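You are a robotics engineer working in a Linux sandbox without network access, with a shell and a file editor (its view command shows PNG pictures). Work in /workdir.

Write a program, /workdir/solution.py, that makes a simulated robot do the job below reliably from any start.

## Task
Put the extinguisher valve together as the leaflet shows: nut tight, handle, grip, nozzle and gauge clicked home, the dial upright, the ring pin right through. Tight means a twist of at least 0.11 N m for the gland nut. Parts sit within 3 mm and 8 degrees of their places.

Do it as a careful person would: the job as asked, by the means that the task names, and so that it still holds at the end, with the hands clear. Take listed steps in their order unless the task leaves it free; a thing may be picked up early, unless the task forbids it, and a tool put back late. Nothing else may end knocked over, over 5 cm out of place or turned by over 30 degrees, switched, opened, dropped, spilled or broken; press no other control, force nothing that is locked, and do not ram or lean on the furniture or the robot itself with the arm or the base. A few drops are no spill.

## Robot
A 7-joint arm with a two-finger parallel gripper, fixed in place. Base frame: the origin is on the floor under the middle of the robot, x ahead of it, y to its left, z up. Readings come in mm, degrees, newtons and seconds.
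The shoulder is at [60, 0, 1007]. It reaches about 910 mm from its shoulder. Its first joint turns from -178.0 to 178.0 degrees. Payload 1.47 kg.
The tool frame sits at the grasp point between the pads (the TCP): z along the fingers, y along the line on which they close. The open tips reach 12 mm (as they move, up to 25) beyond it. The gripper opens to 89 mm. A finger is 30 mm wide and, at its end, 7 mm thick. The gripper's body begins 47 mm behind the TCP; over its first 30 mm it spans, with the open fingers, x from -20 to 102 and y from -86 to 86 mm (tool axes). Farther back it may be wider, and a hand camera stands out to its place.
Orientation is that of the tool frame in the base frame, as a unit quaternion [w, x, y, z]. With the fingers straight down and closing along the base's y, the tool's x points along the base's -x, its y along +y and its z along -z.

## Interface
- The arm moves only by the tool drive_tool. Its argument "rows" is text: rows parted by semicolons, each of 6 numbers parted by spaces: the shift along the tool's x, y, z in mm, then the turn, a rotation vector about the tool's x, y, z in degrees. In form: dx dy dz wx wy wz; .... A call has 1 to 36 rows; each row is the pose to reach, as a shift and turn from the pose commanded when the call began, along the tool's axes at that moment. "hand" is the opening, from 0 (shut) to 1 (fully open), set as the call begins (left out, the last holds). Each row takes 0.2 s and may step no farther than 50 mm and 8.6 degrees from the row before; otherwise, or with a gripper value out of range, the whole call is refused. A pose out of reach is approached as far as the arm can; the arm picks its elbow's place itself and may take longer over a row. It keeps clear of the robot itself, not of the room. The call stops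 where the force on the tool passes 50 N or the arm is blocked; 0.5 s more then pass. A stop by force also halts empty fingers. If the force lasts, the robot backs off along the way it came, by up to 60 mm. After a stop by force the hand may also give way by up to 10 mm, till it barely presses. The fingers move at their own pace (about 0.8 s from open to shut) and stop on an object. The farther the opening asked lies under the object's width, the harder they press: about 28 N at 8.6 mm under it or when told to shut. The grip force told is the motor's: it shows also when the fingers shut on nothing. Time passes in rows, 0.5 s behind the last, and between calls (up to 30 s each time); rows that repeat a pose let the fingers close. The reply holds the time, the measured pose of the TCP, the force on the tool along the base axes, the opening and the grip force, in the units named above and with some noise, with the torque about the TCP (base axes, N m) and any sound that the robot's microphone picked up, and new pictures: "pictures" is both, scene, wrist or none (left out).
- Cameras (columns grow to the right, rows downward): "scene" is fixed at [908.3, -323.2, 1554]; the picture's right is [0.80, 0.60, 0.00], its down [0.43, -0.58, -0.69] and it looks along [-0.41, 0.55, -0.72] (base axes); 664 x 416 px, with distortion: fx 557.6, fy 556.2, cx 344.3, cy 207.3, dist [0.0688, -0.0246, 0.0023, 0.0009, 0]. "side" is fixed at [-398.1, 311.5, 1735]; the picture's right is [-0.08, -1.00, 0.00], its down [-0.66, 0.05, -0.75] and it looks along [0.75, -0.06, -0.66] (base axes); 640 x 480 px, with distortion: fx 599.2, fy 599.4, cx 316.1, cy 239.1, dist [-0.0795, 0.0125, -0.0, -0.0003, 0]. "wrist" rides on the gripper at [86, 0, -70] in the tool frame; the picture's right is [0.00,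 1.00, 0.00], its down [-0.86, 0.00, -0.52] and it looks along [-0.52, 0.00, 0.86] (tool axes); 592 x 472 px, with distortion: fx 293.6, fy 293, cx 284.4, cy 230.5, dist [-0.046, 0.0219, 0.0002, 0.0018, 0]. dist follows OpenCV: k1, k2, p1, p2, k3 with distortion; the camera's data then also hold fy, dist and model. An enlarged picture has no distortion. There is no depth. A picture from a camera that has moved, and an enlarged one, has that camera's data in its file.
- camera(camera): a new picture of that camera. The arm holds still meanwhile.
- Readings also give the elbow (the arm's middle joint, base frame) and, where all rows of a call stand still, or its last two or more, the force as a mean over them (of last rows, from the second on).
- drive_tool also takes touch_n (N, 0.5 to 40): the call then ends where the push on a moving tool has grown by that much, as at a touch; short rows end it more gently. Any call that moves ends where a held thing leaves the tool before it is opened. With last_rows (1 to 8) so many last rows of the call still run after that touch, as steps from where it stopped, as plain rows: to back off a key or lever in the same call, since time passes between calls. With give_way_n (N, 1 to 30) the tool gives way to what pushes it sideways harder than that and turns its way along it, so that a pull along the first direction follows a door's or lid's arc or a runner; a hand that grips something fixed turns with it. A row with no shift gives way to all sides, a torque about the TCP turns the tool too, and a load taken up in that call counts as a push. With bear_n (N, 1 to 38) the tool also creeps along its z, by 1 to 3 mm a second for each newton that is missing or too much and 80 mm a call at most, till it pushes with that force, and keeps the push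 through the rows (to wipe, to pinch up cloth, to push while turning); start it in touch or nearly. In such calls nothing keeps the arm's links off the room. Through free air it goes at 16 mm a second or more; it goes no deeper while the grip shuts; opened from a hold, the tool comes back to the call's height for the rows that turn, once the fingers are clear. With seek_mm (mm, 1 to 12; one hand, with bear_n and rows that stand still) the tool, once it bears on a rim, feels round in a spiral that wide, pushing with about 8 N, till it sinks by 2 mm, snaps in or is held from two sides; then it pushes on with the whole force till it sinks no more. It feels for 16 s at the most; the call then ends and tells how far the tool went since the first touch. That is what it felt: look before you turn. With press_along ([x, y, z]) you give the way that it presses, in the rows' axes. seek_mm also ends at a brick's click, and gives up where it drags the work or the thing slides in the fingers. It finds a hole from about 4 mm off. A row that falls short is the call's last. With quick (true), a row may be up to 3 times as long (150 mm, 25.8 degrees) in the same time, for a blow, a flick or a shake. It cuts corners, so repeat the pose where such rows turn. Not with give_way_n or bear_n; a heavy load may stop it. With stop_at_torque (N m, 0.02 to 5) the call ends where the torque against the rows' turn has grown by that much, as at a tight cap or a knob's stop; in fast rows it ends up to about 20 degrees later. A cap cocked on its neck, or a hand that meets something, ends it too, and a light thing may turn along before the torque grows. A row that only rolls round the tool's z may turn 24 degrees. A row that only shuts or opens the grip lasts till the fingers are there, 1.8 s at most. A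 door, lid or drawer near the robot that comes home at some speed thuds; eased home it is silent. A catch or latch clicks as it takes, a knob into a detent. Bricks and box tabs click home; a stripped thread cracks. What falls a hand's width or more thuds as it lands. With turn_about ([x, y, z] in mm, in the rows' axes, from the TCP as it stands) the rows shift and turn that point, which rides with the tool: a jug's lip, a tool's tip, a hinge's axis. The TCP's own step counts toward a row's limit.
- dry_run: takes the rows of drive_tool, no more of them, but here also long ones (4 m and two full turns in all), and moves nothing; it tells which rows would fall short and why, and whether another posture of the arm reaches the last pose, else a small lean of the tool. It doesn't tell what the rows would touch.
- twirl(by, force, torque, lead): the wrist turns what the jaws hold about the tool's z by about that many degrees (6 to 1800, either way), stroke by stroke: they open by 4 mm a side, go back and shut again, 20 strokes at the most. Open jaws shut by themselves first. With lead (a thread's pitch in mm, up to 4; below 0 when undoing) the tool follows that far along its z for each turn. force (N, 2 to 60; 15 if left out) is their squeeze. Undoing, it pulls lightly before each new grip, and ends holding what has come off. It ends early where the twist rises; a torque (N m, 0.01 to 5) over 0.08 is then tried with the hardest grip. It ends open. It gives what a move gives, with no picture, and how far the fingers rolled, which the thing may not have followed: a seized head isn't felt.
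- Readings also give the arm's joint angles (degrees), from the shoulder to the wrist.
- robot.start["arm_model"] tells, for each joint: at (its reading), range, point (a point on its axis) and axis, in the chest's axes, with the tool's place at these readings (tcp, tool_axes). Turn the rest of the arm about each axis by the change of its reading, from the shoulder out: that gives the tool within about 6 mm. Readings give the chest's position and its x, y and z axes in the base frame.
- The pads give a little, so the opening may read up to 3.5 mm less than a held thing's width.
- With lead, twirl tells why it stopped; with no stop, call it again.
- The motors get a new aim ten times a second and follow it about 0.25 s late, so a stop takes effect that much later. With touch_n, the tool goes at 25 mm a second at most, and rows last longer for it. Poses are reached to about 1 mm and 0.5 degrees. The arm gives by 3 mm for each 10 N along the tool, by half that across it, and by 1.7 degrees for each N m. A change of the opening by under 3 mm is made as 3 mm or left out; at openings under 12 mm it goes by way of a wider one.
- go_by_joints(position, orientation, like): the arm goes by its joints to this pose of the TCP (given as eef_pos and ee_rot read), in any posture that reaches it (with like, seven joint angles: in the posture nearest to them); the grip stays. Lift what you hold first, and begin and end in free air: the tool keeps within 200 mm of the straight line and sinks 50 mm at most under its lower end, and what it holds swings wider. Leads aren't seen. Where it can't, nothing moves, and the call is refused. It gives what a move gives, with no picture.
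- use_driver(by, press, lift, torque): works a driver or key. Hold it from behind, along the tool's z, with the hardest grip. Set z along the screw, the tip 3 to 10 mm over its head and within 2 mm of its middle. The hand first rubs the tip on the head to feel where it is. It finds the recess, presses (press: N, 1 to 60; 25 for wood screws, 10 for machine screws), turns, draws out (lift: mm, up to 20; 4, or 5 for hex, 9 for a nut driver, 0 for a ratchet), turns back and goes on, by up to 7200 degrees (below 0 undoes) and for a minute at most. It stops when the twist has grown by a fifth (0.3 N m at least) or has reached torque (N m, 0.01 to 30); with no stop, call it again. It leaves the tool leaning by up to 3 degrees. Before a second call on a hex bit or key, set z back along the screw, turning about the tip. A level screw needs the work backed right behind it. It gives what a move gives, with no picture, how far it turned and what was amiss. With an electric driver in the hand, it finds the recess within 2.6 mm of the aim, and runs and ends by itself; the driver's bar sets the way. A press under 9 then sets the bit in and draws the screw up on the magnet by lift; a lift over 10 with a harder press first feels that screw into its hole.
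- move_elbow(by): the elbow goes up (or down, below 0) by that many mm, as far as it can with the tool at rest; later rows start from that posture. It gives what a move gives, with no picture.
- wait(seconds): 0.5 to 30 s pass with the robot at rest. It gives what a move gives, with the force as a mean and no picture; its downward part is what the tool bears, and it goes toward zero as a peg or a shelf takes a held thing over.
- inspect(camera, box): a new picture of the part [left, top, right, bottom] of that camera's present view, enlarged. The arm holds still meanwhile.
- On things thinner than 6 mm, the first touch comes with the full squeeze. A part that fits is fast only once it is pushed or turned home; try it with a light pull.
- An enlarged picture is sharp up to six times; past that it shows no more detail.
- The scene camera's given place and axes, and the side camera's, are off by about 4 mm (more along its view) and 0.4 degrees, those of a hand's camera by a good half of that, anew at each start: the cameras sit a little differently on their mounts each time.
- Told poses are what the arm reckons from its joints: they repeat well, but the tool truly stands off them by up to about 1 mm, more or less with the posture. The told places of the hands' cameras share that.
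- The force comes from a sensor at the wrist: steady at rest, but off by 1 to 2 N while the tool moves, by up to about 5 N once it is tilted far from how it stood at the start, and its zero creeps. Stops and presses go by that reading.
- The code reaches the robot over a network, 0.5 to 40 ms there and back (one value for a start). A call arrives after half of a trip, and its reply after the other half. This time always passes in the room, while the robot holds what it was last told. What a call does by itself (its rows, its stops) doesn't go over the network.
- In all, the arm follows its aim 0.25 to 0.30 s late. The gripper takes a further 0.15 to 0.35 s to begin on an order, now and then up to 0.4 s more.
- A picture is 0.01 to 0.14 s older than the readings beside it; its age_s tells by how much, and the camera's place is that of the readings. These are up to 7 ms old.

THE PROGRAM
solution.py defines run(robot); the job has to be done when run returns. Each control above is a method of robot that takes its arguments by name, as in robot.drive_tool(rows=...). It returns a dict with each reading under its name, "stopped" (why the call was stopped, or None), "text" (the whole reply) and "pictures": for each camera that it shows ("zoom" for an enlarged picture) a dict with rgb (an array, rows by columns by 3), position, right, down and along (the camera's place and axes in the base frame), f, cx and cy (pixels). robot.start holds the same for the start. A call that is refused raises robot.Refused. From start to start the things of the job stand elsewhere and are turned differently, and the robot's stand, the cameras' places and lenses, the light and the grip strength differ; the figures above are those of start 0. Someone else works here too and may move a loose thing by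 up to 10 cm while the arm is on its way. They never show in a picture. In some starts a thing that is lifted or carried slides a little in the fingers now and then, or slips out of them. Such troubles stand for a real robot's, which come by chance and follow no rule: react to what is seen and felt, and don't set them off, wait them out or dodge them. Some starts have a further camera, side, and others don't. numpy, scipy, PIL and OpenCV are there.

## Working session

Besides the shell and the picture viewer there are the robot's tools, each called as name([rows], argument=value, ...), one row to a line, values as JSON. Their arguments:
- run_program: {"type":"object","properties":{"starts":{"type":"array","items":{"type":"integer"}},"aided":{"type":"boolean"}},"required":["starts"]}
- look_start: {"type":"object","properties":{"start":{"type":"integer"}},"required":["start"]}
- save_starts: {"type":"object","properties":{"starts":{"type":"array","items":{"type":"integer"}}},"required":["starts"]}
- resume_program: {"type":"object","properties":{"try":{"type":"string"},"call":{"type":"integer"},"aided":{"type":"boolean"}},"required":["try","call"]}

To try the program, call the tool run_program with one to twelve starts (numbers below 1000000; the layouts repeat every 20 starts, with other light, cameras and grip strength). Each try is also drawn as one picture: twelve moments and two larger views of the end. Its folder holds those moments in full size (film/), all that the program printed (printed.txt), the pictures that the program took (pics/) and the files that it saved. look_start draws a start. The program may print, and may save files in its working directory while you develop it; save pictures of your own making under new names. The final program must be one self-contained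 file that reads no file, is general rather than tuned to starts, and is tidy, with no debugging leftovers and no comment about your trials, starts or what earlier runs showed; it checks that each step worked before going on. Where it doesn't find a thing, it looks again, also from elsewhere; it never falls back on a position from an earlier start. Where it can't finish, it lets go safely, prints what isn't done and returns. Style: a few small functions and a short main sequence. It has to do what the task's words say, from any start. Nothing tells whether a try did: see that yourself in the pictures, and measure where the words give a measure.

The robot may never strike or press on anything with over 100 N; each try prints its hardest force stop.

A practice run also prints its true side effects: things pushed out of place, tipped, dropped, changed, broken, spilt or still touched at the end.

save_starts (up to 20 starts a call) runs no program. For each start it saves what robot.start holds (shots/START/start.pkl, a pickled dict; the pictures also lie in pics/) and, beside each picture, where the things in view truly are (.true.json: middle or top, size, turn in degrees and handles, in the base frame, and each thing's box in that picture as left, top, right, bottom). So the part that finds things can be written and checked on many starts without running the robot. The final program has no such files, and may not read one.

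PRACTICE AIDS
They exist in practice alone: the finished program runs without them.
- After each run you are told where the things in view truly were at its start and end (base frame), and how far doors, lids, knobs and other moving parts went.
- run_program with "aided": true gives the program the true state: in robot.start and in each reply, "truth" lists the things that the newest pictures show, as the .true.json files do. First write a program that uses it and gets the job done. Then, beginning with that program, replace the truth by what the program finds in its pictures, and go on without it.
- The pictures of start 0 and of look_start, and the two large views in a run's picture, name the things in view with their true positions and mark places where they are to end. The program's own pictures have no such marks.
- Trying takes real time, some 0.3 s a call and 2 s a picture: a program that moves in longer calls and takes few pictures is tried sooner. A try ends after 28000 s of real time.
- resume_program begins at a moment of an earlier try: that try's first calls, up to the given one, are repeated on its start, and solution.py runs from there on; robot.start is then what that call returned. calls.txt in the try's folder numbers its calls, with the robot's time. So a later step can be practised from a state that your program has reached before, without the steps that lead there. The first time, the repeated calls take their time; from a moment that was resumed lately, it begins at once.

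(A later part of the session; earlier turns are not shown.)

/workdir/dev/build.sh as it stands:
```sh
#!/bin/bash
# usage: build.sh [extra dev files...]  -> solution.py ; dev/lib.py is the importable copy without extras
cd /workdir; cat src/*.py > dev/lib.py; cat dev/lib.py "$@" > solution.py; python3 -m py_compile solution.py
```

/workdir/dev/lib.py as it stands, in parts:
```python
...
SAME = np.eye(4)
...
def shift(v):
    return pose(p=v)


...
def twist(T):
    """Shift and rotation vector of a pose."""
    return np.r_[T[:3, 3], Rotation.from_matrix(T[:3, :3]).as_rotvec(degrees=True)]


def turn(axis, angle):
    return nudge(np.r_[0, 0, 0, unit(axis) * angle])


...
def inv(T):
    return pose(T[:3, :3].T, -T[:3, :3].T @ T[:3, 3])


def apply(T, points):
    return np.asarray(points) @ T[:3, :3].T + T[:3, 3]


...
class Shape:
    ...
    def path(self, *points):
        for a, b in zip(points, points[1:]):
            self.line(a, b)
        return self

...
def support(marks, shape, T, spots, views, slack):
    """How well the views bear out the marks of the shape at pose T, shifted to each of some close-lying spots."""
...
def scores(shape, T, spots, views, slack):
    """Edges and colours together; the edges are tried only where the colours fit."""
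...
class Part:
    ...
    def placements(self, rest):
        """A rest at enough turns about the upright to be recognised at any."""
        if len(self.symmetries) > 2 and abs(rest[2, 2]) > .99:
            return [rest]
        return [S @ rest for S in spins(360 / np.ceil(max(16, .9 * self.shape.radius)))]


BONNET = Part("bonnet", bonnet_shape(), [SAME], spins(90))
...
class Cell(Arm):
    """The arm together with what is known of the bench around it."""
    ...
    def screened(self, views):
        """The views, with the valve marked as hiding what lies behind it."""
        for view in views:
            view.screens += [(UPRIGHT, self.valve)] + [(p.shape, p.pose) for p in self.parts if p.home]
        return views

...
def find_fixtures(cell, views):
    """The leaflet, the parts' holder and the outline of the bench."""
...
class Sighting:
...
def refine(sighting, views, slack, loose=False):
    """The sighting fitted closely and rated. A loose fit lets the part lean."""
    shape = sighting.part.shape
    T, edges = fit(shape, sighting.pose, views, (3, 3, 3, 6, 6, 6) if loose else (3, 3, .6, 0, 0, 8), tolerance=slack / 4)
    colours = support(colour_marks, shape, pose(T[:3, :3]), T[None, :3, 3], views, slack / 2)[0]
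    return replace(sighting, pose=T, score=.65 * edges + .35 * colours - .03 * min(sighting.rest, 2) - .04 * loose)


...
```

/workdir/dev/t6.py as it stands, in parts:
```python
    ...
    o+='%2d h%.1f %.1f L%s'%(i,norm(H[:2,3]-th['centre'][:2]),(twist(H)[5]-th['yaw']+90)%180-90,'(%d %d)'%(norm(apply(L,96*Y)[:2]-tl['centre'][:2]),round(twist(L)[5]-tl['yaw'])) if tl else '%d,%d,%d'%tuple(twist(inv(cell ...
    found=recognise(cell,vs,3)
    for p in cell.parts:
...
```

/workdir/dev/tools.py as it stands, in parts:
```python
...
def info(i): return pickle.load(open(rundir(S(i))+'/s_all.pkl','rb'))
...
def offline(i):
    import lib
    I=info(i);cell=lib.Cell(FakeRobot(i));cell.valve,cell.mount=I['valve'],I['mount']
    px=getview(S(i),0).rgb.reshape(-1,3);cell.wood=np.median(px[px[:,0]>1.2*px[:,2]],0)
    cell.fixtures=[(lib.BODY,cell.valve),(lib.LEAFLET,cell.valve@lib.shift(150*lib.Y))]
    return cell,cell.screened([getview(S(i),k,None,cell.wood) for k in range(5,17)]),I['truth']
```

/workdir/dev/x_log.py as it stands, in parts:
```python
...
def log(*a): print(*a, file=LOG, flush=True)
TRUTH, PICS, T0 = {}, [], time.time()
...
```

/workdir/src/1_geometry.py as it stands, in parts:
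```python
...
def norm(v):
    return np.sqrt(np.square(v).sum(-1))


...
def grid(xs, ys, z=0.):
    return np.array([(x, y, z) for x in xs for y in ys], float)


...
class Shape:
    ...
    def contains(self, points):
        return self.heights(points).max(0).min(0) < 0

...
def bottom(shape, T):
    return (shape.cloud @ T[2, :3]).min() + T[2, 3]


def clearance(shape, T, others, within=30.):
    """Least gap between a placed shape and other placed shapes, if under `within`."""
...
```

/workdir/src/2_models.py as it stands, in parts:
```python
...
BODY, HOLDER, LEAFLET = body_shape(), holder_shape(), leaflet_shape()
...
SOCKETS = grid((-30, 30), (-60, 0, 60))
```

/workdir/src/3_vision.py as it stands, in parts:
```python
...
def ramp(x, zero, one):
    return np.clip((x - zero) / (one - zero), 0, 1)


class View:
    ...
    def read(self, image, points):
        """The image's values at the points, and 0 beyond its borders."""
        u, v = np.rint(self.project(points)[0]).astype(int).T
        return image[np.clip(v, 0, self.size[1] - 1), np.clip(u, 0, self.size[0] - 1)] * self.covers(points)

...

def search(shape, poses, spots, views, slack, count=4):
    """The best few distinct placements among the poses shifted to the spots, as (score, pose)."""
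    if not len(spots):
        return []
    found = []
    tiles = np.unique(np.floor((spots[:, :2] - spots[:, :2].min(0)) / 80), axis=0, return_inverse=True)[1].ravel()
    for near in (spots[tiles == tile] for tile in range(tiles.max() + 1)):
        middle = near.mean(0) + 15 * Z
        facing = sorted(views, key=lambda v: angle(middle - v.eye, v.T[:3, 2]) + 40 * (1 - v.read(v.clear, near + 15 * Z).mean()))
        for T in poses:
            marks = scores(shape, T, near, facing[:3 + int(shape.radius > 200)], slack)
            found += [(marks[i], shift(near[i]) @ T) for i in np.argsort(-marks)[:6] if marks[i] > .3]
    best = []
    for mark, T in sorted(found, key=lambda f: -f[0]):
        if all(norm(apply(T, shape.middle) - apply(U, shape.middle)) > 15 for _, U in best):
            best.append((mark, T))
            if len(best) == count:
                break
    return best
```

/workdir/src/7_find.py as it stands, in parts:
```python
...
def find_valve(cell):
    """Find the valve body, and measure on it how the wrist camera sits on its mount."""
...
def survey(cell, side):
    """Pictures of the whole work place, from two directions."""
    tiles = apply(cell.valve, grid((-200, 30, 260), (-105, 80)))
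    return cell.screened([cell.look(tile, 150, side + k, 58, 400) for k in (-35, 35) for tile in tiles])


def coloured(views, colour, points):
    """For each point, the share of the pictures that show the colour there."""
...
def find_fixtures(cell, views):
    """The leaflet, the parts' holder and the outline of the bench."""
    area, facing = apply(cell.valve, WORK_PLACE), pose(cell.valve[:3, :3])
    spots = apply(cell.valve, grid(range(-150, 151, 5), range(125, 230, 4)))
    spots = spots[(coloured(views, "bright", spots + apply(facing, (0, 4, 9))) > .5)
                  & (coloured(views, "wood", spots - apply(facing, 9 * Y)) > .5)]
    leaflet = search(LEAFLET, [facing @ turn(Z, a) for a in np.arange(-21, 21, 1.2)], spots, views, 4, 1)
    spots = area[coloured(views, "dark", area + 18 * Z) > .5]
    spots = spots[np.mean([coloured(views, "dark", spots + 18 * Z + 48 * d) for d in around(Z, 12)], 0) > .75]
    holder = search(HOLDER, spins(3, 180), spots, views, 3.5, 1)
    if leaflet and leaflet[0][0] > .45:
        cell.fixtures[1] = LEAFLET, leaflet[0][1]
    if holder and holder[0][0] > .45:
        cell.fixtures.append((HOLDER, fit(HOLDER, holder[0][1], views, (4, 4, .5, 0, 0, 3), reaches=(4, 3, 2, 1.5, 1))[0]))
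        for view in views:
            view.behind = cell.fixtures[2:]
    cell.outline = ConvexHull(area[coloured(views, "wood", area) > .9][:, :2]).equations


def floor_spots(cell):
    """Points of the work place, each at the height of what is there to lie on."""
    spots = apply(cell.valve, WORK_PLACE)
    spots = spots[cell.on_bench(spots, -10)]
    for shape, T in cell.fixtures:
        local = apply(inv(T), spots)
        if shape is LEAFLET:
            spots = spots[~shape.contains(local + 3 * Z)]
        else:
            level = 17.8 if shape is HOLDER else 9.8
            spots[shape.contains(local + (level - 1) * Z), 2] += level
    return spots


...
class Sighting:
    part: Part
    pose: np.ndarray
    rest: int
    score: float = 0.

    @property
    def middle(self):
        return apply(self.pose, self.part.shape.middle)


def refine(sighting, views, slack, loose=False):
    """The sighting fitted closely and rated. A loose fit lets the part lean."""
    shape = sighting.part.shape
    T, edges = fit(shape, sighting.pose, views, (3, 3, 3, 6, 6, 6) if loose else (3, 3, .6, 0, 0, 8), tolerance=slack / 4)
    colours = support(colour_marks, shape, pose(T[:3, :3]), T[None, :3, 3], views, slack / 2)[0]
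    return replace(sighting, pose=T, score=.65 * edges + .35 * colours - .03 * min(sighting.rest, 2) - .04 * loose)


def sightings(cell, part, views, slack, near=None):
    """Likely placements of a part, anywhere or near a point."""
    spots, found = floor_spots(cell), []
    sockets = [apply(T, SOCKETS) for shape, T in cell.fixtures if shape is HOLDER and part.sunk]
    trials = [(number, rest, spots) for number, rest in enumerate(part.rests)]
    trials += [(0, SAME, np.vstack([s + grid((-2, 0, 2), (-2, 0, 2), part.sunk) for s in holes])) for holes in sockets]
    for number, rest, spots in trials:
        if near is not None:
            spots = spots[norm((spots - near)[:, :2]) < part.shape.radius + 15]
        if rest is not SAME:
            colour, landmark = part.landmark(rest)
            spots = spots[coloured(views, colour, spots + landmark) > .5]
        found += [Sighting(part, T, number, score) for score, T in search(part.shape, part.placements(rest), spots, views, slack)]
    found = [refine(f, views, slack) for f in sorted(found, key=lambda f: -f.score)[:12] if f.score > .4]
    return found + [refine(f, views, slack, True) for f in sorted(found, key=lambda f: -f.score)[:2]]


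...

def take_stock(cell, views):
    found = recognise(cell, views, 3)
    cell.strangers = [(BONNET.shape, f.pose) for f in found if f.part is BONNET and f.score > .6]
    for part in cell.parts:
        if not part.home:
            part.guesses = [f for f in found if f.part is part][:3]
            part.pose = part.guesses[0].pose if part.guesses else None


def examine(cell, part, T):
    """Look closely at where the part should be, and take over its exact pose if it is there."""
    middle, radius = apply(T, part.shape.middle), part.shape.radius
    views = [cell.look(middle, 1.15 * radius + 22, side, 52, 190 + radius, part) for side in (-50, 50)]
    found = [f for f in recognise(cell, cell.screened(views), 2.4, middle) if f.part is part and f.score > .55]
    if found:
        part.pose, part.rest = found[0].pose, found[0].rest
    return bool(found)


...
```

```bash
cd /workdir; export OMP_NUM_THREADS=1 OPENBLAS_NUM_THREADS=1; cat > /tmp/q.py <<'E'
import sys; sys.path.insert(0,'/workdir/dev')
from tools import *
from lib import *
for i in range(20):
    I=info(i);t=I['truth'];h=t['valve parts holder'];H=shift([*h['centre'][:2],750])@turn(Z,h['yaw'])
    print(i,[(k.split()[-1],apply(inv(H),v['centre']).round().tolist()) for k,v in t.items() if k!='valve parts holder' and (np.abs(apply(inv(H),v['centre'])[:2])<[55,85]).all()])
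cell,vs,truth=offline(1);find_fixtures(cell,vs);c=np.array(truth['valve spring']['centre']);H=cell.fixtures[2][1]
print(twist(H),apply(inv(H),c));p=cell.parts[0]
T=shift(c-12*Z);print(scores(p.shape,SAME,(c-12*Z)[None],vs,3),support(colour_marks,p.shape,SAME,(c-12*Z)[None],vs,3),refine(Sighting(p,T,0),vs,3).score)
E
python3 /tmp/q.py
```

```text
0 [('pin', [-31.0, 62.0, 41.0]), ('nozzle', [30.0, -0.0, 36.0])]
1 [('spring', [6.0, -37.0, 30.0]), ('pin', [-31.0, 63.0, 41.0]), ('nozzle', [30.0, -0.0, 36.0])]
2 [('pin', [-30.0, 62.0, 41.0])]
3 [('pin', [-31.0, 62.0, 41.0])]
4 [('pin', [-31.0, 62.0, 41.0])]
5 [('pin', [-31.0, 63.0, 41.0])]
6 [('pin', [-31.0, 63.0, 41.0])]
7 [('pin', [-30.0, 63.0, 41.0])]
8 [('pin', [-31.0, 62.0, 41.0])]
9 [('pin', [-31.0, 62.0, 41.0])]
10 [('pin', [-31.0, 62.0, 41.0])]
11 [('pin', [-31.0, 62.0, 41.0])]
12 [('pin', [-32.0, 61.0, 41.0])]
13 [('pin', [-31.0, 62.0, 41.0])]
14 [('pin', [-31.0, 62.0, 41.0]), ('gauge', [30.0, 59.0, 22.0])]
15 [('pin', [-32.0, 62.0, 41.0])]
16 [('pin', [-31.0, 62.0, 41.0])]
17 [('pin', [-31.0, 62.0, 41.0])]
18 [('pin', [-30.0, 62.0, 41.0]), ('nozzle', [31.0, -0.0, 36.0])]
19 [('pin', [-32.0, 62.0, 41.0]), ('nozzle', [30.0, 0.0, 36.0])]
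[726.22  11.64 748.2    0.     0.   133.49] [-6.22 36.52 31.8 ]
[0.75] [0.97] 0.781074833987648
```

```bash
cd /workdir; export OMP_NUM_THREADS=1 OPENBLAS_NUM_THREADS=1; python3 - <<'E'
def sub(f,a,b,n=1):
    s=open(f).read(); assert s.count(a)>=1,(f,a); open(f,'w').write(s.replace(a,b) if n==0 else s.replace(a,b,n))
sub('src/7_find.py','''    for shape, T in cell.fixtures:
        local = apply(inv(T), spots)
        if shape is LEAFLET:
            spots = spots[~shape.contains(local + 3 * Z)]
        else:
            level = 17.8 if shape is HOLDER else 9.8
            spots[shape.contains(local + (level - 1) * Z), 2] += level
    return spots''','''    for shape, T in cell.fixtures:
        covered = shape.contains(apply(inv(T), spots + 6 * Z))
        if shape is LEAFLET:
            spots = spots[~covered]
        else:
            spots[covered, 2] += 17.8 if shape is HOLDER else 9.8
    return spots''')
sub('src/7_find.py','(4, 4, .5, 0, 0, 3)','(4, 4, .2, 0, 0, 3)')
s=open('src/7_find.py').read()
a=s.index('def sightings(');b=s.index('def take_stock')
s=s[:a]+'''def sightings(cell, part, views, slack, floor):
    """Likely placements of a part on the floor spots or in the holder's sockets, best first."""
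    trials, found = [], []
    for number, rest in enumerate(part.rests):
        colour, landmark = part.landmark(rest)
        trials.append((number, rest, floor[coloured(views, colour, floor + landmark) > .5]))
    for shape, T in cell.fixtures:
        if shape is HOLDER and part.sunk:
            sockets = [s for s in apply(T, SOCKETS) if norm((floor - s)[:, :2]).min(initial=9) < 5]
            trials += [(0, SAME, s + grid((-2, 0, 2), (-2, 0, 2), part.sunk)) for s in sockets]
    for number, rest, spots in trials:
        found += [Sighting(part, T, number, score) for score, T in search(part.shape, part.placements(rest), spots, views, slack)]
    found = ranked(refine(f, views, slack) for f in ranked(found)[:12])
    found = ranked(found + [refine(f, views, slack, True) for f in found[:2]])
    return [f for i, f in enumerate(found) if not any(f.overlaps(better) for better in found[:i])]


def recognise(cell, views, slack, floor):
    """Sightings of all loose things, best first. One that shares its place with another loses by it."""
    found = []
    for part in [*(p for p in cell.parts[::-1] if not p.home), BONNET]:
        found += sightings(cell, part, views, slack, floor)
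        for f in found:
            if f.part is part and f.score > .75:
                floor = floor[~part.shape.contains(apply(inv(f.pose), floor * [1, 1, 0] + f.middle * Z))]
    rivals = [max((g.score for g in found if g is not f and g.overlaps(f)), default=0) for f in found]
    return ranked(replace(f, score=f.score - .3 * ramp(rival - f.score, -.1, .15)) for f, rival in zip(found, rivals))


'''+s[b:]
s=s.replace('''        return apply(self.pose, self.part.shape.middle)
''','''        return apply(self.pose, self.part.shape.middle)

    def overlaps(self, other):
        return clearance(self.part.shape, self.pose, [(other.part.shape, other.pose)], 0) < -1.5 or norm(self.middle - other.middle) < 8


def ranked(sightings):
    return sorted((f for f in sightings if f.score > .4), key=lambda f: -f.score)
''')
s=s.replace('recognise(cell, views, 3)','recognise(cell, views, 3, floor_spots(cell))')
s=s.replace('''    found = [f for f in recognise(cell, cell.screened(views), 2.4, middle) if f.part is part and f.score > .55]
''','''    floor = floor_spots(cell)
    floor = floor[norm((floor - middle)[:, :2]) < radius + 20]
    found = [f for f in recognise(cell, cell.screened(views), 2.4, floor) if f.part is part and f.score > .55]
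''')
s=s.replace("[*(p for p in cell.parts[::-1] if not p.home), BONNET]","[BONNET, *(p for p in cell.parts[::-1] if not p.home)]")
open('src/7_find.py','w').write(s)
sub('src/3_vision.py','slack, count=4','slack, count=6')
sub('dev/t6.py','recognise(cell,vs,3)','recognise(cell,vs,3,floor_spots(cell))')
E
bash dev/build.sh; (python3 dev/t6.py 0 1 2 3 4 5 6 7 8 9 > /tmp/a.txt &  python3 dev/t6.py 10 11 12 13 14 15 16 17 18 19 > /tmp/b.txt; wait); cat /tmp/a.txt /tmp/b.txt | cut -c1-3,22-
```

```text
 0 r 85 r0 e0 64|ste 88 r0 e0 53|nut 89 r0 e0 -|han 81 r1 e1 47|gri 85 r0 e0 -|pin 89 r0 e1 -|gau 81 r0 e1 -|noz 85 r0 e0 53 |B [93, 92, 92] 27s
 1 pr 78 r0 e2 50|ste 77 r0 e1 54|nut 80 r0 e1 -|han 60 r1 e2 -|gri 75 r0 e2 -|pin 80 r0 e3 -|gau 58 r0 e1 44|noz 76 r0 e1 47 |B [80, 79, 73] 23s
 2 pr 85 r0 e3 60|ste 83 r0 e2 46|nut 88 r0 e2 50|han 79 r1 e3 -|gri 86 r0 e2 -|pin 88 r0 e2 -|gau 84 r0 e2 40|noz 71 r0 e2 60 |B [90, 88, 87] 28s
 3 r 61 r1 e0 59|ste 82 r0 e0 55|nut 85 r0 e0 -|han 83 r1 e0 44|gri 79 r0 e0 -|pin 84 r0 e1 -|gau 83 r0 e0 42|noz 58 r0 e0 56 |B [87, 86, 84, 47, 41] 26s
 4 pr 72 r0 e0 -|ste 83 r0 e2 49|nut 64 r0 e0 -|han 73 r1 e1 54|gri 77 r0 e2 -|pin 53 r0 e2 -|gau 70 r0 e2 -|noz 63 r0 e0 53 |B [78, 75, 74, 49, 46] 24s
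 5 spr 75 r0 e2 70|ste 85 r0 e1 58|nut 87 r0 e3 -|han 73 r1 e2 45|gri 83 r0 e2 -|pin 90 r0 e3 -|gau 76 r0 e1 41|noz 79 r0 e1 57 |B [94, 89, 87, 44] 28s
 6 pr 83 r0 e0 56|ste 87 r0 e0 46|nut 89 r0 e1 -|han 88 r1 e1 -|gri 81 r0 e2 -|pin 86 r0 e1 46|gau 80 r0 e0 -|noz 78 r0 e0 62 |B [94, 94, 93] 30s
 7 pr 68 r0 e2 56|ste 87 r0 e2 53|nut 80 r0 e1 48|han 82 r1 e1 48|gri 72 r3 e5 -|pin 75 r0 e0 -|gau 67 r0 e2 -|noz 67 r0 e1 60 |B [92, 84, 83, 50] 29s
 8 r 71 r0 e1 57|ste 76 r0 e1 49|nut 79 r0 e1 -|han 55 r1 e1 -|gri 75 r0 e1 -|pin 64 r0 e2 -|gau 74 r0 e2 -|noz 62 r0 e1 60 |B [85, 80, 75] 27s
 9 r 80 r0 e1 54|ste 81 r0 e2 55|nut 85 r0 e3 -|han 80 r1 e2 -|gri 81 r0 e1 -|pin 77 r0 e2 45|gau 84 r0 e2 -|noz 79 r0 e1 53 |B [93, 93, 92, 52] 25s
10 r 76 r0 e1 56|ste 88 r0 e2 51|nut 92 r0 e1 -|han 83 r1 e1 43|gri 82 r0 e1 -|pin 87 r0 e1 -|gau 80 r0 e1 -|noz 71 r0 e0 64 |B [92, 90, 89] 30s
11 r 79 r0 e0 60|ste 86 r0 e0 58|nut 89 r0 e1 -|han 78 r1 e0 -|gri 82 r0 e1 -|pin 90 r0 e1 -|gau 75 r0 e1 -|noz 74 r0 e1 57 |B [92, 91, 91] 28s
12 pr 70 r1 e1 62|ste 83 r0 e1 51|nut 83 r0 e1 -|han 78 r1 e1 44|gri 82 r0 e1 -|pin 89 r0 e2 -|gau 81 r0 e1 -|noz 81 r0 e1 62 |B [93, 93, 92, 56, 41] 26s
13 spr 66 r0 e1 63|ste 79 r0 e0 51|nut 79 r0 e2 -|han 58 r1 e1 47|gri 78 r0 e1 -|pin 73 r0 e2 -|gau MISS -|noz 60 r0 e0 50 |B [74, 71, 68] 25s
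14 pr 82 r0 e1 59|ste 88 r0 e1 49|nut 83 r0 e1 -|han 73 r1 e1 42|gri 77 r0 e1 -|pin 88 r0 e0 -|gau 85 r0 e1 43|noz 79 r0 e2 53 |B [95, 93, 93] 25s
15 r 80 r0 e1 57|ste 88 r0 e2 52|nut 85 r0 e1 -|han 82 r1 e1 42|gri 71 r0 e1 -|pin 81 r0 e2 -|gau 80 r0 e2 43|noz 88 r0 e2 47 |B [94, 92, 91, 40] 26s
16 pr 79 r0 e1 65|ste 84 r0 e0 50|nut 92 r0 e1 57|han 74 r1 e1 47|gri 86 r0 e1 -|pin 86 r0 e2 -|gau 63 r0 e0 -|noz 57 r0 e2 56 |B [80, 76, 64, 40] 27s
17 spr 81 r0 e1 54|ste 82 r0 e1 54|nut 87 r0 e1 54|han 79 r1 e1 50|gri 82 r0 e1 -|pin 90 r0 e1 -|gau 74 r0 e1 -|noz 68 r0 e1 64 |B [81, 81, 77, 41] 29s
18 pr 75 r0 e0 56|ste 73 r0 e1 55|nut 67 r0 e0 42|han 77 r1 e1 49|gri 76 r0 e1 -|pin 86 r0 e2 -|gau 66 r0 e0 -|noz 74 r0 e0 52 |B [83, 82, 75, 44] 25s
19 r 76 r0 e3 60|ste 80 r0 e1 47|nut 79 r0 e3 -|han 76 r1 e1 51|gri 77 r0 e1 -|pin 73 r0 e2 -|gau 83 r0 e1 43|noz 77 r0 e3 56 |B [78, 76, 74] 26s
```

```bash
cd /workdir; export OMP_NUM_THREADS=1 OPENBLAS_NUM_THREADS=1; python3 - <<'E'
def sub(f,a,b,n=1):
    s=open(f).read(); assert s.count(a)>=1,(f,a); open(f,'w').write(s.replace(a,b) if n==0 else s.replace(a,b,n))
sub('src/7_find.py','''    for number, rest, spots in trials:
        found += [Sighting(part, T, number, score) for score, T in search(part.shape, part.placements(rest), spots, views, slack)]
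''','''    for number, rest, spots in trials:
        for score, T in search(part.shape, part.placements(rest), spots, views, slack):
            if rest is SAME or clearance(part.shape, T, cell.fixtures, 0) > -4.5:
                odd = rest is not SAME and bottom(part.shape, T) > cell.table + 5
                found.append(Sighting(part, T, number, score, .03 * min(number, 2) + .08 * odd))
''')
sub('src/7_find.py','''    score: float = 0.

''','''    score: float
    doubt: float            # how unusual it is to lie like that

''')
sub('src/7_find.py','- .03 * min(sighting.rest, 2) -','- sighting.doubt -')
E
cat > dev/e10.py <<'E'
def run(robot):
    cell = Cell(robot)
    find_valve(cell)
    views = survey(cell, 0)
    find_fixtures(cell, views)
    take_stock(cell, views)
    out = {}
    for part in cell.parts:
        tr = [v for k, v in TRUTH.items() if part.name.split()[-1] in k and not k.startswith('tap')][0]
        T = part.pose
        if T is None or norm(apply(T, part.shape.middle) - tr['centre']) > 12:
            log("WRONG", part.name); T = shift(tr['centre'] - part.shape.middle)
        n = len(PICS)
        ok = examine(cell, part, T)
        out[part.name] = n, ok, part.pose, part.rest
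    pickle.dump(dict(truth=TRUTH, valve=cell.valve, mount=cell.mount, wood=cell.wood, out=out, outline=cell.outline, fixtures=[T for _, T in cell.fixtures], strangers=[T for _, T in cell.strangers]), open("s_all.pkl", "wb"))
    print([k for k, v in out.items() if not v[1]])
E
bash dev/build.sh dev/x_log.py dev/e10.py
```

```text
(no output)
```

run_program(starts=[21,23,24,27,28,32,33,34,36,39], aided=true)

```text
start 21: the program ran to its end; ended at 281 s after 95 calls; force stops 0; side effects: none; picture: runs/017_start21/film.png
truly, at the start (base frame, mm): valve spring middle [704.0, -18.0, 780.0], turned 93.0 degrees; valve stem middle [735.0, 194.0, 772.0], turned 18.0 degrees; ring pin middle [750.0, 78.0, 791.0], turned -46.0 degrees; gland nut middle [540.0, 121.0, 758.0], turned 66.0 degrees; carrying handle middle [563.0, 392.0, 769.0], turned -38.0 degrees; squeeze grip middle [440.0, 273.0, 758.0], turned -137.0 degrees; pressure gauge middle [851.0, 130.0, 762.0], turned -174.0 degrees; nozzle middle [747.0, -10.0, 786.0], turned 134.0 degrees
truly, at the end (base frame, mm): valve spring middle [704.0, -18.0, 780.0], turned 93.0 degrees; valve stem middle [735.0, 194.0, 772.0], turned 18.0 degrees; ring pin middle [750.0, 78.0, 791.0], turned -46.0 degrees; gland nut middle [540.0, 121.0, 758.0], turned 66.0 degrees; carrying handle middle [563.0, 392.0, 769.0], turned -38.0 degrees; squeeze grip middle [440.0, 273.0, 758.0], turned -137.0 degrees; pressure gauge middle [851.0, 130.0, 762.0], turned -174.0 degrees; nozzle middle [747.0, -10.0, 786.0], turned 134.0 degrees; valve parts holder middle [726.0, 12.0, 762.0], turned -46.0 degrees; tap bonnet middle [857.0, -55.0, 759.0], turned 135.0 degrees; tap bonnet middle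 [907.0, -6.0, 759.0], turned 135.0 degrees; tap plunger middle [910.0, -94.0, 773.0], turned 135.0 degrees; tap plunger middle [952.0, -52.0, 773.0], turned 135.0 degrees; tap bonnet middle [956.0, 44.0, 759.0], turned 135.0 degrees; tap spring middle [956.0, -140.0, 767.0], turned 135.0 degrees; tap plunger middle [995.0, -9.0, 773.0], turned 135.0 degrees
[]

start 23: the program did not end by itself; ended at 39 s after 39 calls; force stops 0; side effects: none; picture: runs/017_start23/film.png
truly, at the start (base frame, mm): valve spring middle [441.0, -227.0, 757.0], turned 0.0 degrees; valve stem middle [516.0, -334.0, 772.0], turned -84.0 degrees; ring pin middle [469.0, -273.0, 791.0], turned -91.0 degrees; gland nut middle [331.0, -76.0, 758.0], turned 138.0 degrees; carrying handle middle [518.0, 23.0, 769.0], turned 65.0 degrees; squeeze grip middle [354.0, 54.0, 758.0], turned -100.0 degrees; pressure gauge middle [545.0, -241.0, 762.0], turned -21.0 degrees; nozzle middle [442.0, -402.0, 759.0], turned 150.0 degrees; valve parts holder middle [406.0, -303.0, 762.0], turned -91.0 degrees; leaflet middle [705.0, -162.0, 883.0], turned -84.0 degrees
truly, at the end (base frame, mm): valve spring middle [441.0, -227.0, 757.0], turned 0.0 degrees; valve stem middle [516.0, -334.0, 772.0], turned -84.0 degrees; ring pin middle [469.0, -273.0, 791.0], turned -91.0 degrees; gland nut middle [331.0, -76.0, 758.0], turned 138.0 degrees; carrying handle middle [518.0, 23.0, 769.0], turned 65.0 degrees; squeeze grip middle [354.0, 54.0, 758.0], turned -100.0 degrees; pressure gauge middle [545.0, -241.0, 762.0], turned -21.0 degrees; nozzle middle [442.0, -402.0, 759.0], turned 150.0 degrees; valve parts holder middle [406.0, -303.0, 762.0], turned -91.0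 degrees; tap bonnet middle [417.0, -495.0, 759.0], turned 90.0 degrees; tap bonnet middle [487.0, -495.0, 759.0], turned 90.0 degrees; tap plunger middle [427.0, -560.0, 773.0], turned 90.0 degrees; tap plunger middle [487.0, -560.0, 773.0], turned 90.0 degrees; tap bonnet middle [557.0, -495.0, 759.0], turned 90.0 degrees; tap plunger middle [547.0, -560.0, 773.0], turned 90.0 degrees; tap spring middle [427.0, -625.0, 767.0], turned 90.0 degrees

start 24: the program did not end by itself; ended at 47 s after 40 calls; force stops 0; side effects: none; picture: runs/017_start24/film.png
truly, at the start (base frame, mm): valve spring middle [645.0, -178.0, 762.0], turned 61.0 degrees; valve stem middle [464.0, -183.0, 772.0], turned -22.0 degrees; ring pin middle [575.0, -297.0, 791.0], turned -90.0 degrees; gland nut middle [512.0, -234.0, 758.0], turned 166.0 degrees; carrying handle middle [673.0, -49.0, 769.0], turned 160.0 degrees; squeeze grip middle [517.0, 16.0, 758.0], turned -37.0 degrees; pressure gauge middle [741.0, -469.0, 762.0], turned -30.0 degrees; nozzle middle [548.0, -443.0, 759.0], turned 61.0 degrees
truly, at the end (base frame, mm): valve spring middle [645.0, -178.0, 762.0], turned 61.0 degrees; valve stem middle [464.0, -183.0, 772.0], turned -22.0 degrees; ring pin middle [575.0, -297.0, 791.0], turned -90.0 degrees; gland nut middle [512.0, -234.0, 758.0], turned 166.0 degrees; carrying handle middle [673.0, -49.0, 769.0], turned 160.0 degrees; squeeze grip middle [517.0, 16.0, 758.0], turned -37.0 degrees; pressure gauge middle [741.0, -469.0, 762.0], turned -30.0 degrees; nozzle middle [548.0, -443.0, 759.0], turned 61.0 degrees; tap bonnet middle [567.0, -545.0, 759.0], turned 90.0 degrees; valve parts holder middle [513.0, -328.0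, 762.0], turned -90.0 degrees; tap plunger middle [577.0, -610.0, 773.0], turned 90.0 degrees; tap bonnet middle [637.0, -545.0, 759.0], turned 90.0 degrees; tap plunger middle [637.0, -610.0, 773.0], turned 90.0 degrees; tap spring middle [577.0, -675.0, 767.0], turned 90.0 degrees; tap bonnet middle [707.0, -545.0, 759.0], turned 90.0 degrees; tap spring middle [637.0, -675.0, 767.0], turned 90.0 degrees

start 27: the program did not end by itself; ended at 42 s after 39 calls; force stops 0; side effects: none; picture: runs/017_start27/film.png
truly, at the start (base frame, mm): valve spring middle [684.0, 73.0, 762.0], turned -56.0 degrees; valve stem middle [567.0, -89.0, 772.0], turned 57.0 degrees; ring pin middle [543.0, 144.0, 791.0], turned -54.0 degrees; gland nut middle [392.0, 144.0, 758.0], turned -129.0 degrees; carrying handle middle [370.0, 377.0, 769.0], turned 95.0 degrees; squeeze grip middle [252.0, 306.0, 758.0], turned 2.0 degrees; pressure gauge middle [630.0, 219.0, 762.0], turned 129.0 degrees; nozzle middle [550.0, 22.0, 759.0], turned -57.0 degrees; valve parts holder middle [510.0, 83.0, 762.0], turned -54.0 degrees; tap bonnet middle [680.0, -20.0, 759.0], turned 135.0 degrees
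truly, at the end (base frame, mm): valve spring middle [684.0, 73.0, 762.0], turned -56.0 degrees; valve stem middle [567.0, -89.0, 772.0], turned 57.0 degrees; ring pin middle [543.0, 144.0, 791.0], turned -54.0 degrees; gland nut middle [392.0, 144.0, 758.0], turned -129.0 degrees; carrying handle middle [370.0, 377.0, 769.0], turned 95.0 degrees; squeeze grip middle [252.0, 306.0, 758.0], turned 2.0 degrees; pressure gauge middle [630.0, 219.0, 762.0], turned 129.0 degrees; nozzle middle [550.0, 22.0, 759.0], turned -57.0 degrees; valve parts holder middle [510.0, 83.0, 762.0], turned -54.0 degrees; tap bonnet middle [680.0, -20.0, 759.0], turned 135.0 degrees; tap bonnet middle [730.0, 30.0, 759.0], turned 135.0 degrees; tap plunger middle [733.0, -59.0, 773.0], turned 135.0 degrees; tap plunger middle [776.0, -16.0, 773.0], turned 135.0 degrees; tap spring middle [779.0, -105.0, 767.0], turned 135.0 degrees; tap bonnet middle [779.0, 79.0, 759.0], turned 135.0 degrees; tap plunger middle [818.0, 26.0, 773.0], turned 135.0 degrees

start 28: the program did not end by itself; ended at 41 s after 39 calls; force stops 0; side effects: none; picture: runs/017_start28/film.png
truly, at the start (base frame, mm): valve spring middle [619.0, 224.0, 762.0], turned -170.0 degrees; valve stem middle [590.0, 54.0, 772.0], turned -176.0 degrees; ring pin middle [677.0, 57.0, 791.0], turned -45.0 degrees; gland nut middle [464.0, 63.0, 758.0], turned 144.0 degrees; carrying handle middle [447.0, 270.0, 769.0], turned -16.0 degrees; squeeze grip middle [359.0, 163.0, 758.0], turned -154.0 degrees; pressure gauge middle [739.0, 101.0, 762.0], turned -62.0 degrees; nozzle middle [722.0, -64.0, 759.0], turned -167.0 degrees
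truly, at the end (base frame, mm): valve spring middle [619.0, 224.0, 762.0], turned -170.0 degrees; valve stem middle [590.0, 54.0, 772.0], turned -176.0 degrees; ring pin middle [677.0, 57.0, 791.0], turned -45.0 degrees; gland nut middle [464.0, 63.0, 758.0], turned 144.0 degrees; carrying handle middle [447.0, 270.0, 769.0], turned -16.0 degrees; squeeze grip middle [359.0, 163.0, 758.0], turned -154.0 degrees; pressure gauge middle [739.0, 101.0, 762.0], turned -62.0 degrees; nozzle middle [722.0, -64.0, 759.0], turned -167.0 degrees; valve parts holder middle [655.0, -9.0, 762.0], turned -45.0 degrees; tap bonnet middle [786.0, -126.0, 759.0], turned 135.0 degrees; tap bonnet middle [836.0, -76.0, 759.0], turned 135.0 degrees; tap plunger middle [839.0, -165.0, 773.0], turned 135.0 degrees; tap bonnet middle [885.0, -27.0, 759.0], turned 135.0 degrees; tap plunger middle [882.0, -122.0, 773.0], turned 135.0 degrees; tap plunger middle [924.0, -80.0, 773.0], turned 135.0 degrees; tap spring middle [885.0, -211.0, 767.0], turned 135.0 degrees

start 32: the program did not end by itself; ended at 41 s after 39 calls; force stops 0; side effects: none; picture: runs/017_start32/film.png
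truly, at the start (base frame, mm): valve spring middle [471.0, 189.0, 757.0], turned -45.0 degrees; valve stem middle [470.0, 165.0, 772.0], turned -97.0 degrees; ring pin middle [635.0, 185.0, 791.0], turned -47.0 degrees; gland nut middle [441.0, 98.0, 758.0], turned 35.0 degrees; carrying handle middle [418.0, 376.0, 769.0], turned 149.0 degrees; squeeze grip middle [365.0, 203.0, 758.0], turned -52.0 degrees; pressure gauge middle [770.0, 144.0, 762.0], turned 68.0 degrees; nozzle middle [624.0, 37.0, 759.0], turned -83.0 degrees
truly, at the end (base frame, mm): valve spring middle [471.0, 189.0, 757.0], turned -45.0 degrees; valve stem middle [470.0, 165.0, 772.0], turned -97.0 degrees; ring pin middle [635.0, 185.0, 791.0], turned -47.0 degrees; gland nut middle [441.0, 98.0, 758.0], turned 35.0 degrees; carrying handle middle [418.0, 376.0, 769.0], turned 149.0 degrees; squeeze grip middle [365.0, 203.0, 758.0], turned -52.0 degrees; pressure gauge middle [770.0, 144.0, 762.0], turned 68.0 degrees; nozzle middle [624.0, 37.0, 759.0], turned -83.0 degrees; tap bonnet middle [751.0, -20.0, 759.0], turned 135.0 degrees; valve parts holder middle [612.0, 120.0, 762.0], turned -47.0 degrees; tap bonnet middle [800.0, 30.0, 759.0], turned 135.0 degrees; tap plunger middle [804.0, -59.0, 773.0], turned 135.0 degrees; tap plunger middle [846.0, -16.0, 773.0], turned 135.0 degrees; tap spring middle [850.0, -105.0, 767.0], turned 135.0 degrees; tap bonnet middle [850.0, 79.0, 759.0], turned 135.0 degrees; tap plunger middle [889.0, 26.0, 773.0], turned 135.0 degrees

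start 33: the program did not end by itself; ended at 41 s after 39 calls; force stops 0; side effects: none; picture: runs/017_start33/film.png
truly, at the start (base frame, mm): valve spring middle [581.0, 83.0, 762.0], turned 171.0 degrees; valve stem middle [607.0, 130.0, 772.0], turned -45.0 degrees; ring pin middle [737.0, 158.0, 791.0], turned -38.0 degrees; gland nut middle [393.0, 197.0, 758.0], turned -26.0 degrees; carrying handle middle [485.0, 372.0, 769.0], turned -43.0 degrees; squeeze grip middle [353.0, 327.0, 758.0], turned -147.0 degrees; pressure gauge middle [812.0, 74.0, 765.0], turned 60.0 degrees; nozzle middle [782.0, 42.0, 759.0], turned 99.0 degrees
truly, at the end (base frame, mm): valve spring middle [581.0, 83.0, 762.0], turned 171.0 degrees; valve stem middle [607.0, 130.0, 772.0], turned -45.0 degrees; ring pin middle [737.0, 158.0, 791.0], turned -38.0 degrees; gland nut middle [393.0, 197.0, 758.0], turned -26.0 degrees; carrying handle middle [485.0, 372.0, 769.0], turned -43.0 degrees; squeeze grip middle [353.0, 327.0, 758.0], turned -147.0 degrees; pressure gauge middle [812.0, 74.0, 765.0], turned 60.0 degrees; nozzle middle [782.0, 42.0, 759.0], turned 99.0 degrees; valve parts holder middle [723.0, 90.0, 762.0], turned -38.0 degrees; tap bonnet middle [822.0, -20.0, 759.0], turned 135.0 degrees; tap bonnet middle [871.0, 30.0, 759.0], turned 135.0 degrees; tap plunger middle [875.0, -59.0, 773.0], turned 135.0 degrees; tap plunger middle [917.0, -16.0, 773.0], turned 135.0 degrees; tap spring middle [921.0, -105.0, 767.0], turned 135.0 degrees; tap bonnet middle [921.0, 79.0, 759.0], turned 135.0 degrees; tap plunger middle [960.0, 26.0, 773.0], turned 135.0 degrees

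start 34: the program did not end by itself; ended at 144 s after 47 calls; force stops 0; side effects: none; picture: runs/017_start34/film.png
truly, at the start (base frame, mm): valve spring middle [496.0, 23.0, 762.0], turned -156.0 degrees; valve stem middle [537.0, 350.0, 772.0], turned -60.0 degrees; ring pin middle [577.0, 245.0, 791.0], turned -30.0 degrees; gland nut middle [389.0, 350.0, 758.0], turned 155.0 degrees; carrying handle middle [434.0, 451.0, 769.0], turned 114.0 degrees; squeeze grip middle [275.0, 321.0, 758.0], turned 29.0 degrees; pressure gauge middle [629.0, 212.0, 772.0], turned -30.0 degrees; nozzle middle [601.0, 27.0, 759.0], turned -49.0 degrees
truly, at the end (base frame, mm): valve spring middle [496.0, 23.0, 762.0], turned -156.0 degrees; valve stem middle [537.0, 350.0, 772.0], turned -60.0 degrees; ring pin middle [577.0, 245.0, 791.0], turned -30.0 degrees; gland nut middle [389.0, 350.0, 758.0], turned 155.0 degrees; carrying handle middle [434.0, 451.0, 769.0], turned 114.0 degrees; squeeze grip middle [275.0, 321.0, 758.0], turned 29.0 degrees; pressure gauge middle [629.0, 212.0, 772.0], turned -30.0 degrees; nozzle middle [601.0, 27.0, 759.0], turned -49.0 degrees; valve parts holder middle [573.0, 176.0, 762.0], turned -30.0 degrees; tap bonnet middle [716.0, 16.0, 759.0], turned 135.0 degrees; tap plunger middle [769.0, -23.0, 773.0], turned 135.0 degrees; tap bonnet middle [765.0, 65.0, 759.0], turned 135.0 degrees; tap plunger middle [811.0, 19.0, 773.0], turned 135.0 degrees; tap spring middle [815.0, -69.0, 767.0], turned 135.0 degrees; tap bonnet middle [815.0, 115.0, 759.0], turned 135.0 degrees; drip pan middle [797.0, -200.0, 760.0], turned -45.0 degrees

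start 36: the program did not end by itself; ended at 38 s after 40 calls; force stops 0; side effects: none; picture: runs/017_start36/film.png
truly, at the start (base frame, mm): valve spring middle [21.0, 528.0, 762.0], turned -62.0 degrees; valve stem middle [244.0, 433.0, 772.0], turned 6.0 degrees; ring pin middle [288.0, 635.0, 791.0], turned -7.0 degrees; gland nut middle [296.0, 426.0, 758.0], turned -119.0 degrees; carrying handle middle [156.0, 645.0, 769.0], turned -167.0 degrees; squeeze grip middle [167.0, 435.0, 758.0], turned -133.0 degrees; pressure gauge middle [426.0, 669.0, 762.0], turned -132.0 degrees; nozzle middle [415.0, 518.0, 759.0], turned -158.0 degrees; tap bonnet middle [495.0, 517.0, 759.0], turned 180.0 degrees
truly, at the end (base frame, mm): valve spring middle [21.0, 528.0, 762.0], turned -62.0 degrees; valve stem middle [244.0, 433.0, 772.0], turned 6.0 degrees; ring pin middle [288.0, 635.0, 791.0], turned -7.0 degrees; gland nut middle [296.0, 426.0, 758.0], turned -119.0 degrees; carrying handle middle [156.0, 645.0, 769.0], turned -167.0 degrees; squeeze grip middle [167.0, 435.0, 758.0], turned -133.0 degrees; pressure gauge middle [426.0, 669.0, 762.0], turned -132.0 degrees; nozzle middle [415.0, 518.0, 759.0], turned -158.0 degrees; tap bonnet middle [495.0, 517.0, 759.0], turned 180.0 degrees; tap plunger middle [560.0, 527.0, 773.0], turned 180.0 degrees; valve parts holder middle [311.0, 570.0, 762.0], turned -7.0 degrees; tap bonnet middle [495.0, 587.0, 759.0], turned 180.0 degrees; tap plunger middle [560.0, 587.0, 773.0], turned 180.0 degrees; tap spring middle [625.0, 527.0, 767.0], turned 180.0 degrees; tap bonnet middle [495.0, 657.0, 759.0], turned 180.0 degrees; tap spring middle [625.0, 587.0, 767.0], turned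 180.0 degrees

start 39: the program did not end by itself; ended at 38 s after 39 calls; force stops 0; side effects: none; picture: runs/017_start39/film.png
truly, at the start (base frame, mm): valve spring middle [725.0, 82.0, 762.0], turned -20.0 degrees; valve stem middle [489.0, 191.0, 772.0], turned 157.0 degrees; ring pin middle [649.0, 209.0, 791.0], turned -56.0 degrees; gland nut middle [411.0, 230.0, 758.0], turned -20.0 degrees; carrying handle middle [467.0, 460.0, 769.0], turned 70.0 degrees; squeeze grip middle [347.0, 324.0, 758.0], turned 149.0 degrees; pressure gauge middle [753.0, 249.0, 762.0], turned 170.0 degrees; nozzle middle [632.0, 123.0, 786.0], turned 124.0 degrees; valve parts holder middle [615.0, 148.0, 762.0], turned -56.0 degrees
truly, at the end (base frame, mm): valve spring middle [725.0, 82.0, 762.0], turned -20.0 degrees; valve stem middle [489.0, 191.0, 772.0], turned 157.0 degrees; ring pin middle [649.0, 209.0, 791.0], turned -56.0 degrees; gland nut middle [411.0, 230.0, 758.0], turned -20.0 degrees; carrying handle middle [467.0, 460.0, 769.0], turned 70.0 degrees; squeeze grip middle [347.0, 324.0, 758.0], turned 149.0 degrees; pressure gauge middle [753.0, 249.0, 762.0], turned 170.0 degrees; nozzle middle [632.0, 123.0, 786.0], turned 124.0 degrees; tap bonnet middle [786.0, 16.0, 759.0], turned 135.0 degrees; valve parts holder middle [615.0, 148.0, 762.0], turned -56.0 degrees; tap bonnet middle [836.0, 65.0, 759.0], turned 135.0 degrees; tap plunger middle [839.0, -23.0, 773.0], turned 135.0 degrees; tap plunger middle [882.0, 19.0, 773.0], turned 135.0 degrees; tap spring middle [885.0, -69.0, 767.0], turned 135.0 degrees; tap bonnet middle [885.0, 115.0, 759.0], turned 135.0 degrees; tap plunger middle [924.0, 62.0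, 773.0], turned 135.0 degrees
```

```bash
cd /workdir; for s in 23 24 34; do echo == $s; tail -n 12 runs/017_start$s/printed.txt | cut -c1-220; done; ls runs/017_start23 | head -30; tail -n 3 runs/017_start23/log.txt | cut -c1-200
```

```text
== 23
== 24
== 34
calls.txt
film
film.png
log.txt
pics
printed.txt
solution.py
v_000.pkl
v_001.pkl
v_002.pkl
v_003.pkl
v_004.pkl
v_005.pkl
v_006.pkl
v_007.pkl
v_008.pkl
v_009.pkl
v_010.pkl
v_011.pkl
v_012.pkl
v_013.pkl
v_014.pkl
v_015.pkl
v_016.pkl
    37 [picture 15]
    38 [go_by] t=39.4 r=35 [246.61 -45.58 271.98] w 88.8 F [-0.4 -0.5  0. ]   
    39 [picture 16]
```

```bash
cd /workdir; free -m; cat /sys/fs/cgroup/memory.max /sys/fs/cgroup/memory.events /sys/fs/cgroup/memory.peak 2>/dev/null; nproc; ps aux --sort=-rss | head -5 | cut -c1-200; tail -n 3 runs/017_start23/calls.txt | cut -c1-200; for s in 21 23 24 27 34 39; do ls -l --time-style=full-iso runs/017_start$s/{solution.py,v_000.pkl,v_016.pkl,log.txt,film.png} | awk '{printf "%s ", substr($7,1,8)}'; echo $s; done; grep "r=" runs/017_start21/log.txt | sed -n '20,40p' | cut -c1-40 | tr '\n' ';'
```

```text
               total        used        free      shared  buff/cache   available
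Mem:            3984         283        3795          13          59        3700
Swap:              0           0           0
2
USER       PID %CPU %MEM    VSZ   RSS TTY      STAT START   TIME COMMAND
root         1  0.3  0.3  65152 13292 ?        S<Ll 21:02   0:26 /process_api --firecracker-init --addr 0.0.0.0:2024 --max-ws-buffer-size 32768 --block-local-connections --log-vsock-port 5002 --contro
agent    13624  0.0  0.1   7112  4236 ?        R    22:55   0:00 ps aux --sort=-rss
agent      445  0.0  0.0   5920  3400 ?        Ss   21:02   0:00 bash /dev/fd/3
37 37.3 s inspect
38 39.4 s go_by_joints
39 39.4 s inspect
00:00:00 22:33:55 22:24:49 22:24:58 22:29:06 21
00:00:00 22:25:07 22:24:30 22:24:38 22:25:07 23
00:00:00 22:27:47 22:24:40 22:24:50 22:27:47 24
00:00:00 22:25:09 22:24:29 22:24:38 22:25:09 27
00:00:00 22:30:09 22:24:48 22:24:57 22:28:55 34
00:00:00 22:25:15 22:24:39 22:24:48 22:25:15 39
    36 [go_by] t=101.7 r=245 [ 213.71 -2;    38 [go_by] t=110.2 r=255 [ 247.16 -1;    40 [go_by] t=142.7 r=314 [187.29 -85;    41 [go_by] t=144.6 r=315 [ 195.62 -1;    43 [drive] t=146.3 r=317 [195.05 -99;    44 [go_by] t=149.1 r=318 [ 252.56 -1;    45 [drive] t=151.3 r=319 [ 253.55 -1;    47 [drive] t=182.7 r=472 [ 253.33 -1;    48 [go_by] t=185.0 r=473 [ 62.89  62;    49 [drive] t=186.2 r=474 [ 62.4   61;    51 [drive] t=187.9 r=476 [ 62.47  61;    52 [go_by] t=189.7 r=477 [143.39  17;    53 [drive] t=191.2 r=478 [143.11  17;    55 [drive] t=195.2 r=482 [142.97  17;    56 [go_by] t=197.1 r=483 [ -32.57 -1;    57 [drive] t=198.9 r=484 [ -32.5  -1;    59 [drive] t=200.6 r=486 [ -32.57 -1;    60 [go_by] t=206.6 r=488 [  21.35 -1;    61 [drive] t=207.6 r=489 [  21.35 -1;    63 [drive] t=213.2 r=496 [  21.63 -1;    64 [go_by] t=215.1 r=497 [-83.89 -87;
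```

```bash
cd /workdir; export OMP_NUM_THREADS=1 OPENBLAS_NUM_THREADS=1; /usr/bin/time -v python3 dev/t6.py 3 2>&1 | egrep "Maximum res|Elapsed|h0" | cut -c1-200 || true; python3 - <<'E'
import resource,sys,time
sys.path.insert(0,'/workdir/dev')
from tools import *
from lib import *
cell,vs,truth=offline(3);find_fixtures(cell,vs);take_stock(cell,vs)
print(resource.getrusage(resource.RUSAGE_SELF).ru_maxrss/1e3,'MB',[list(v.cache) for v in vs[:3]],vs[0].size,vs[0].f)
E
```

```text
1638.772 MB [[1.5, 1.0, ('slack', 5), ('slack', 4), 2.0, ('slack', 6), ('slack', 1), ('slack', 2), ('slack', 3)], [1.5, 1.0, ('slack', 5), 2.0, ('slack', 6), ('slack', 4), ('slack', 1), ('slack', 2), ('slack', 3)], [1.5, 1.0, ('slack', 5), ('slack', 4), ('slack', 2), ('slack', 1), ('slack', 3), 2.0, ('slack', 6)]] [592 476] 618.5
```

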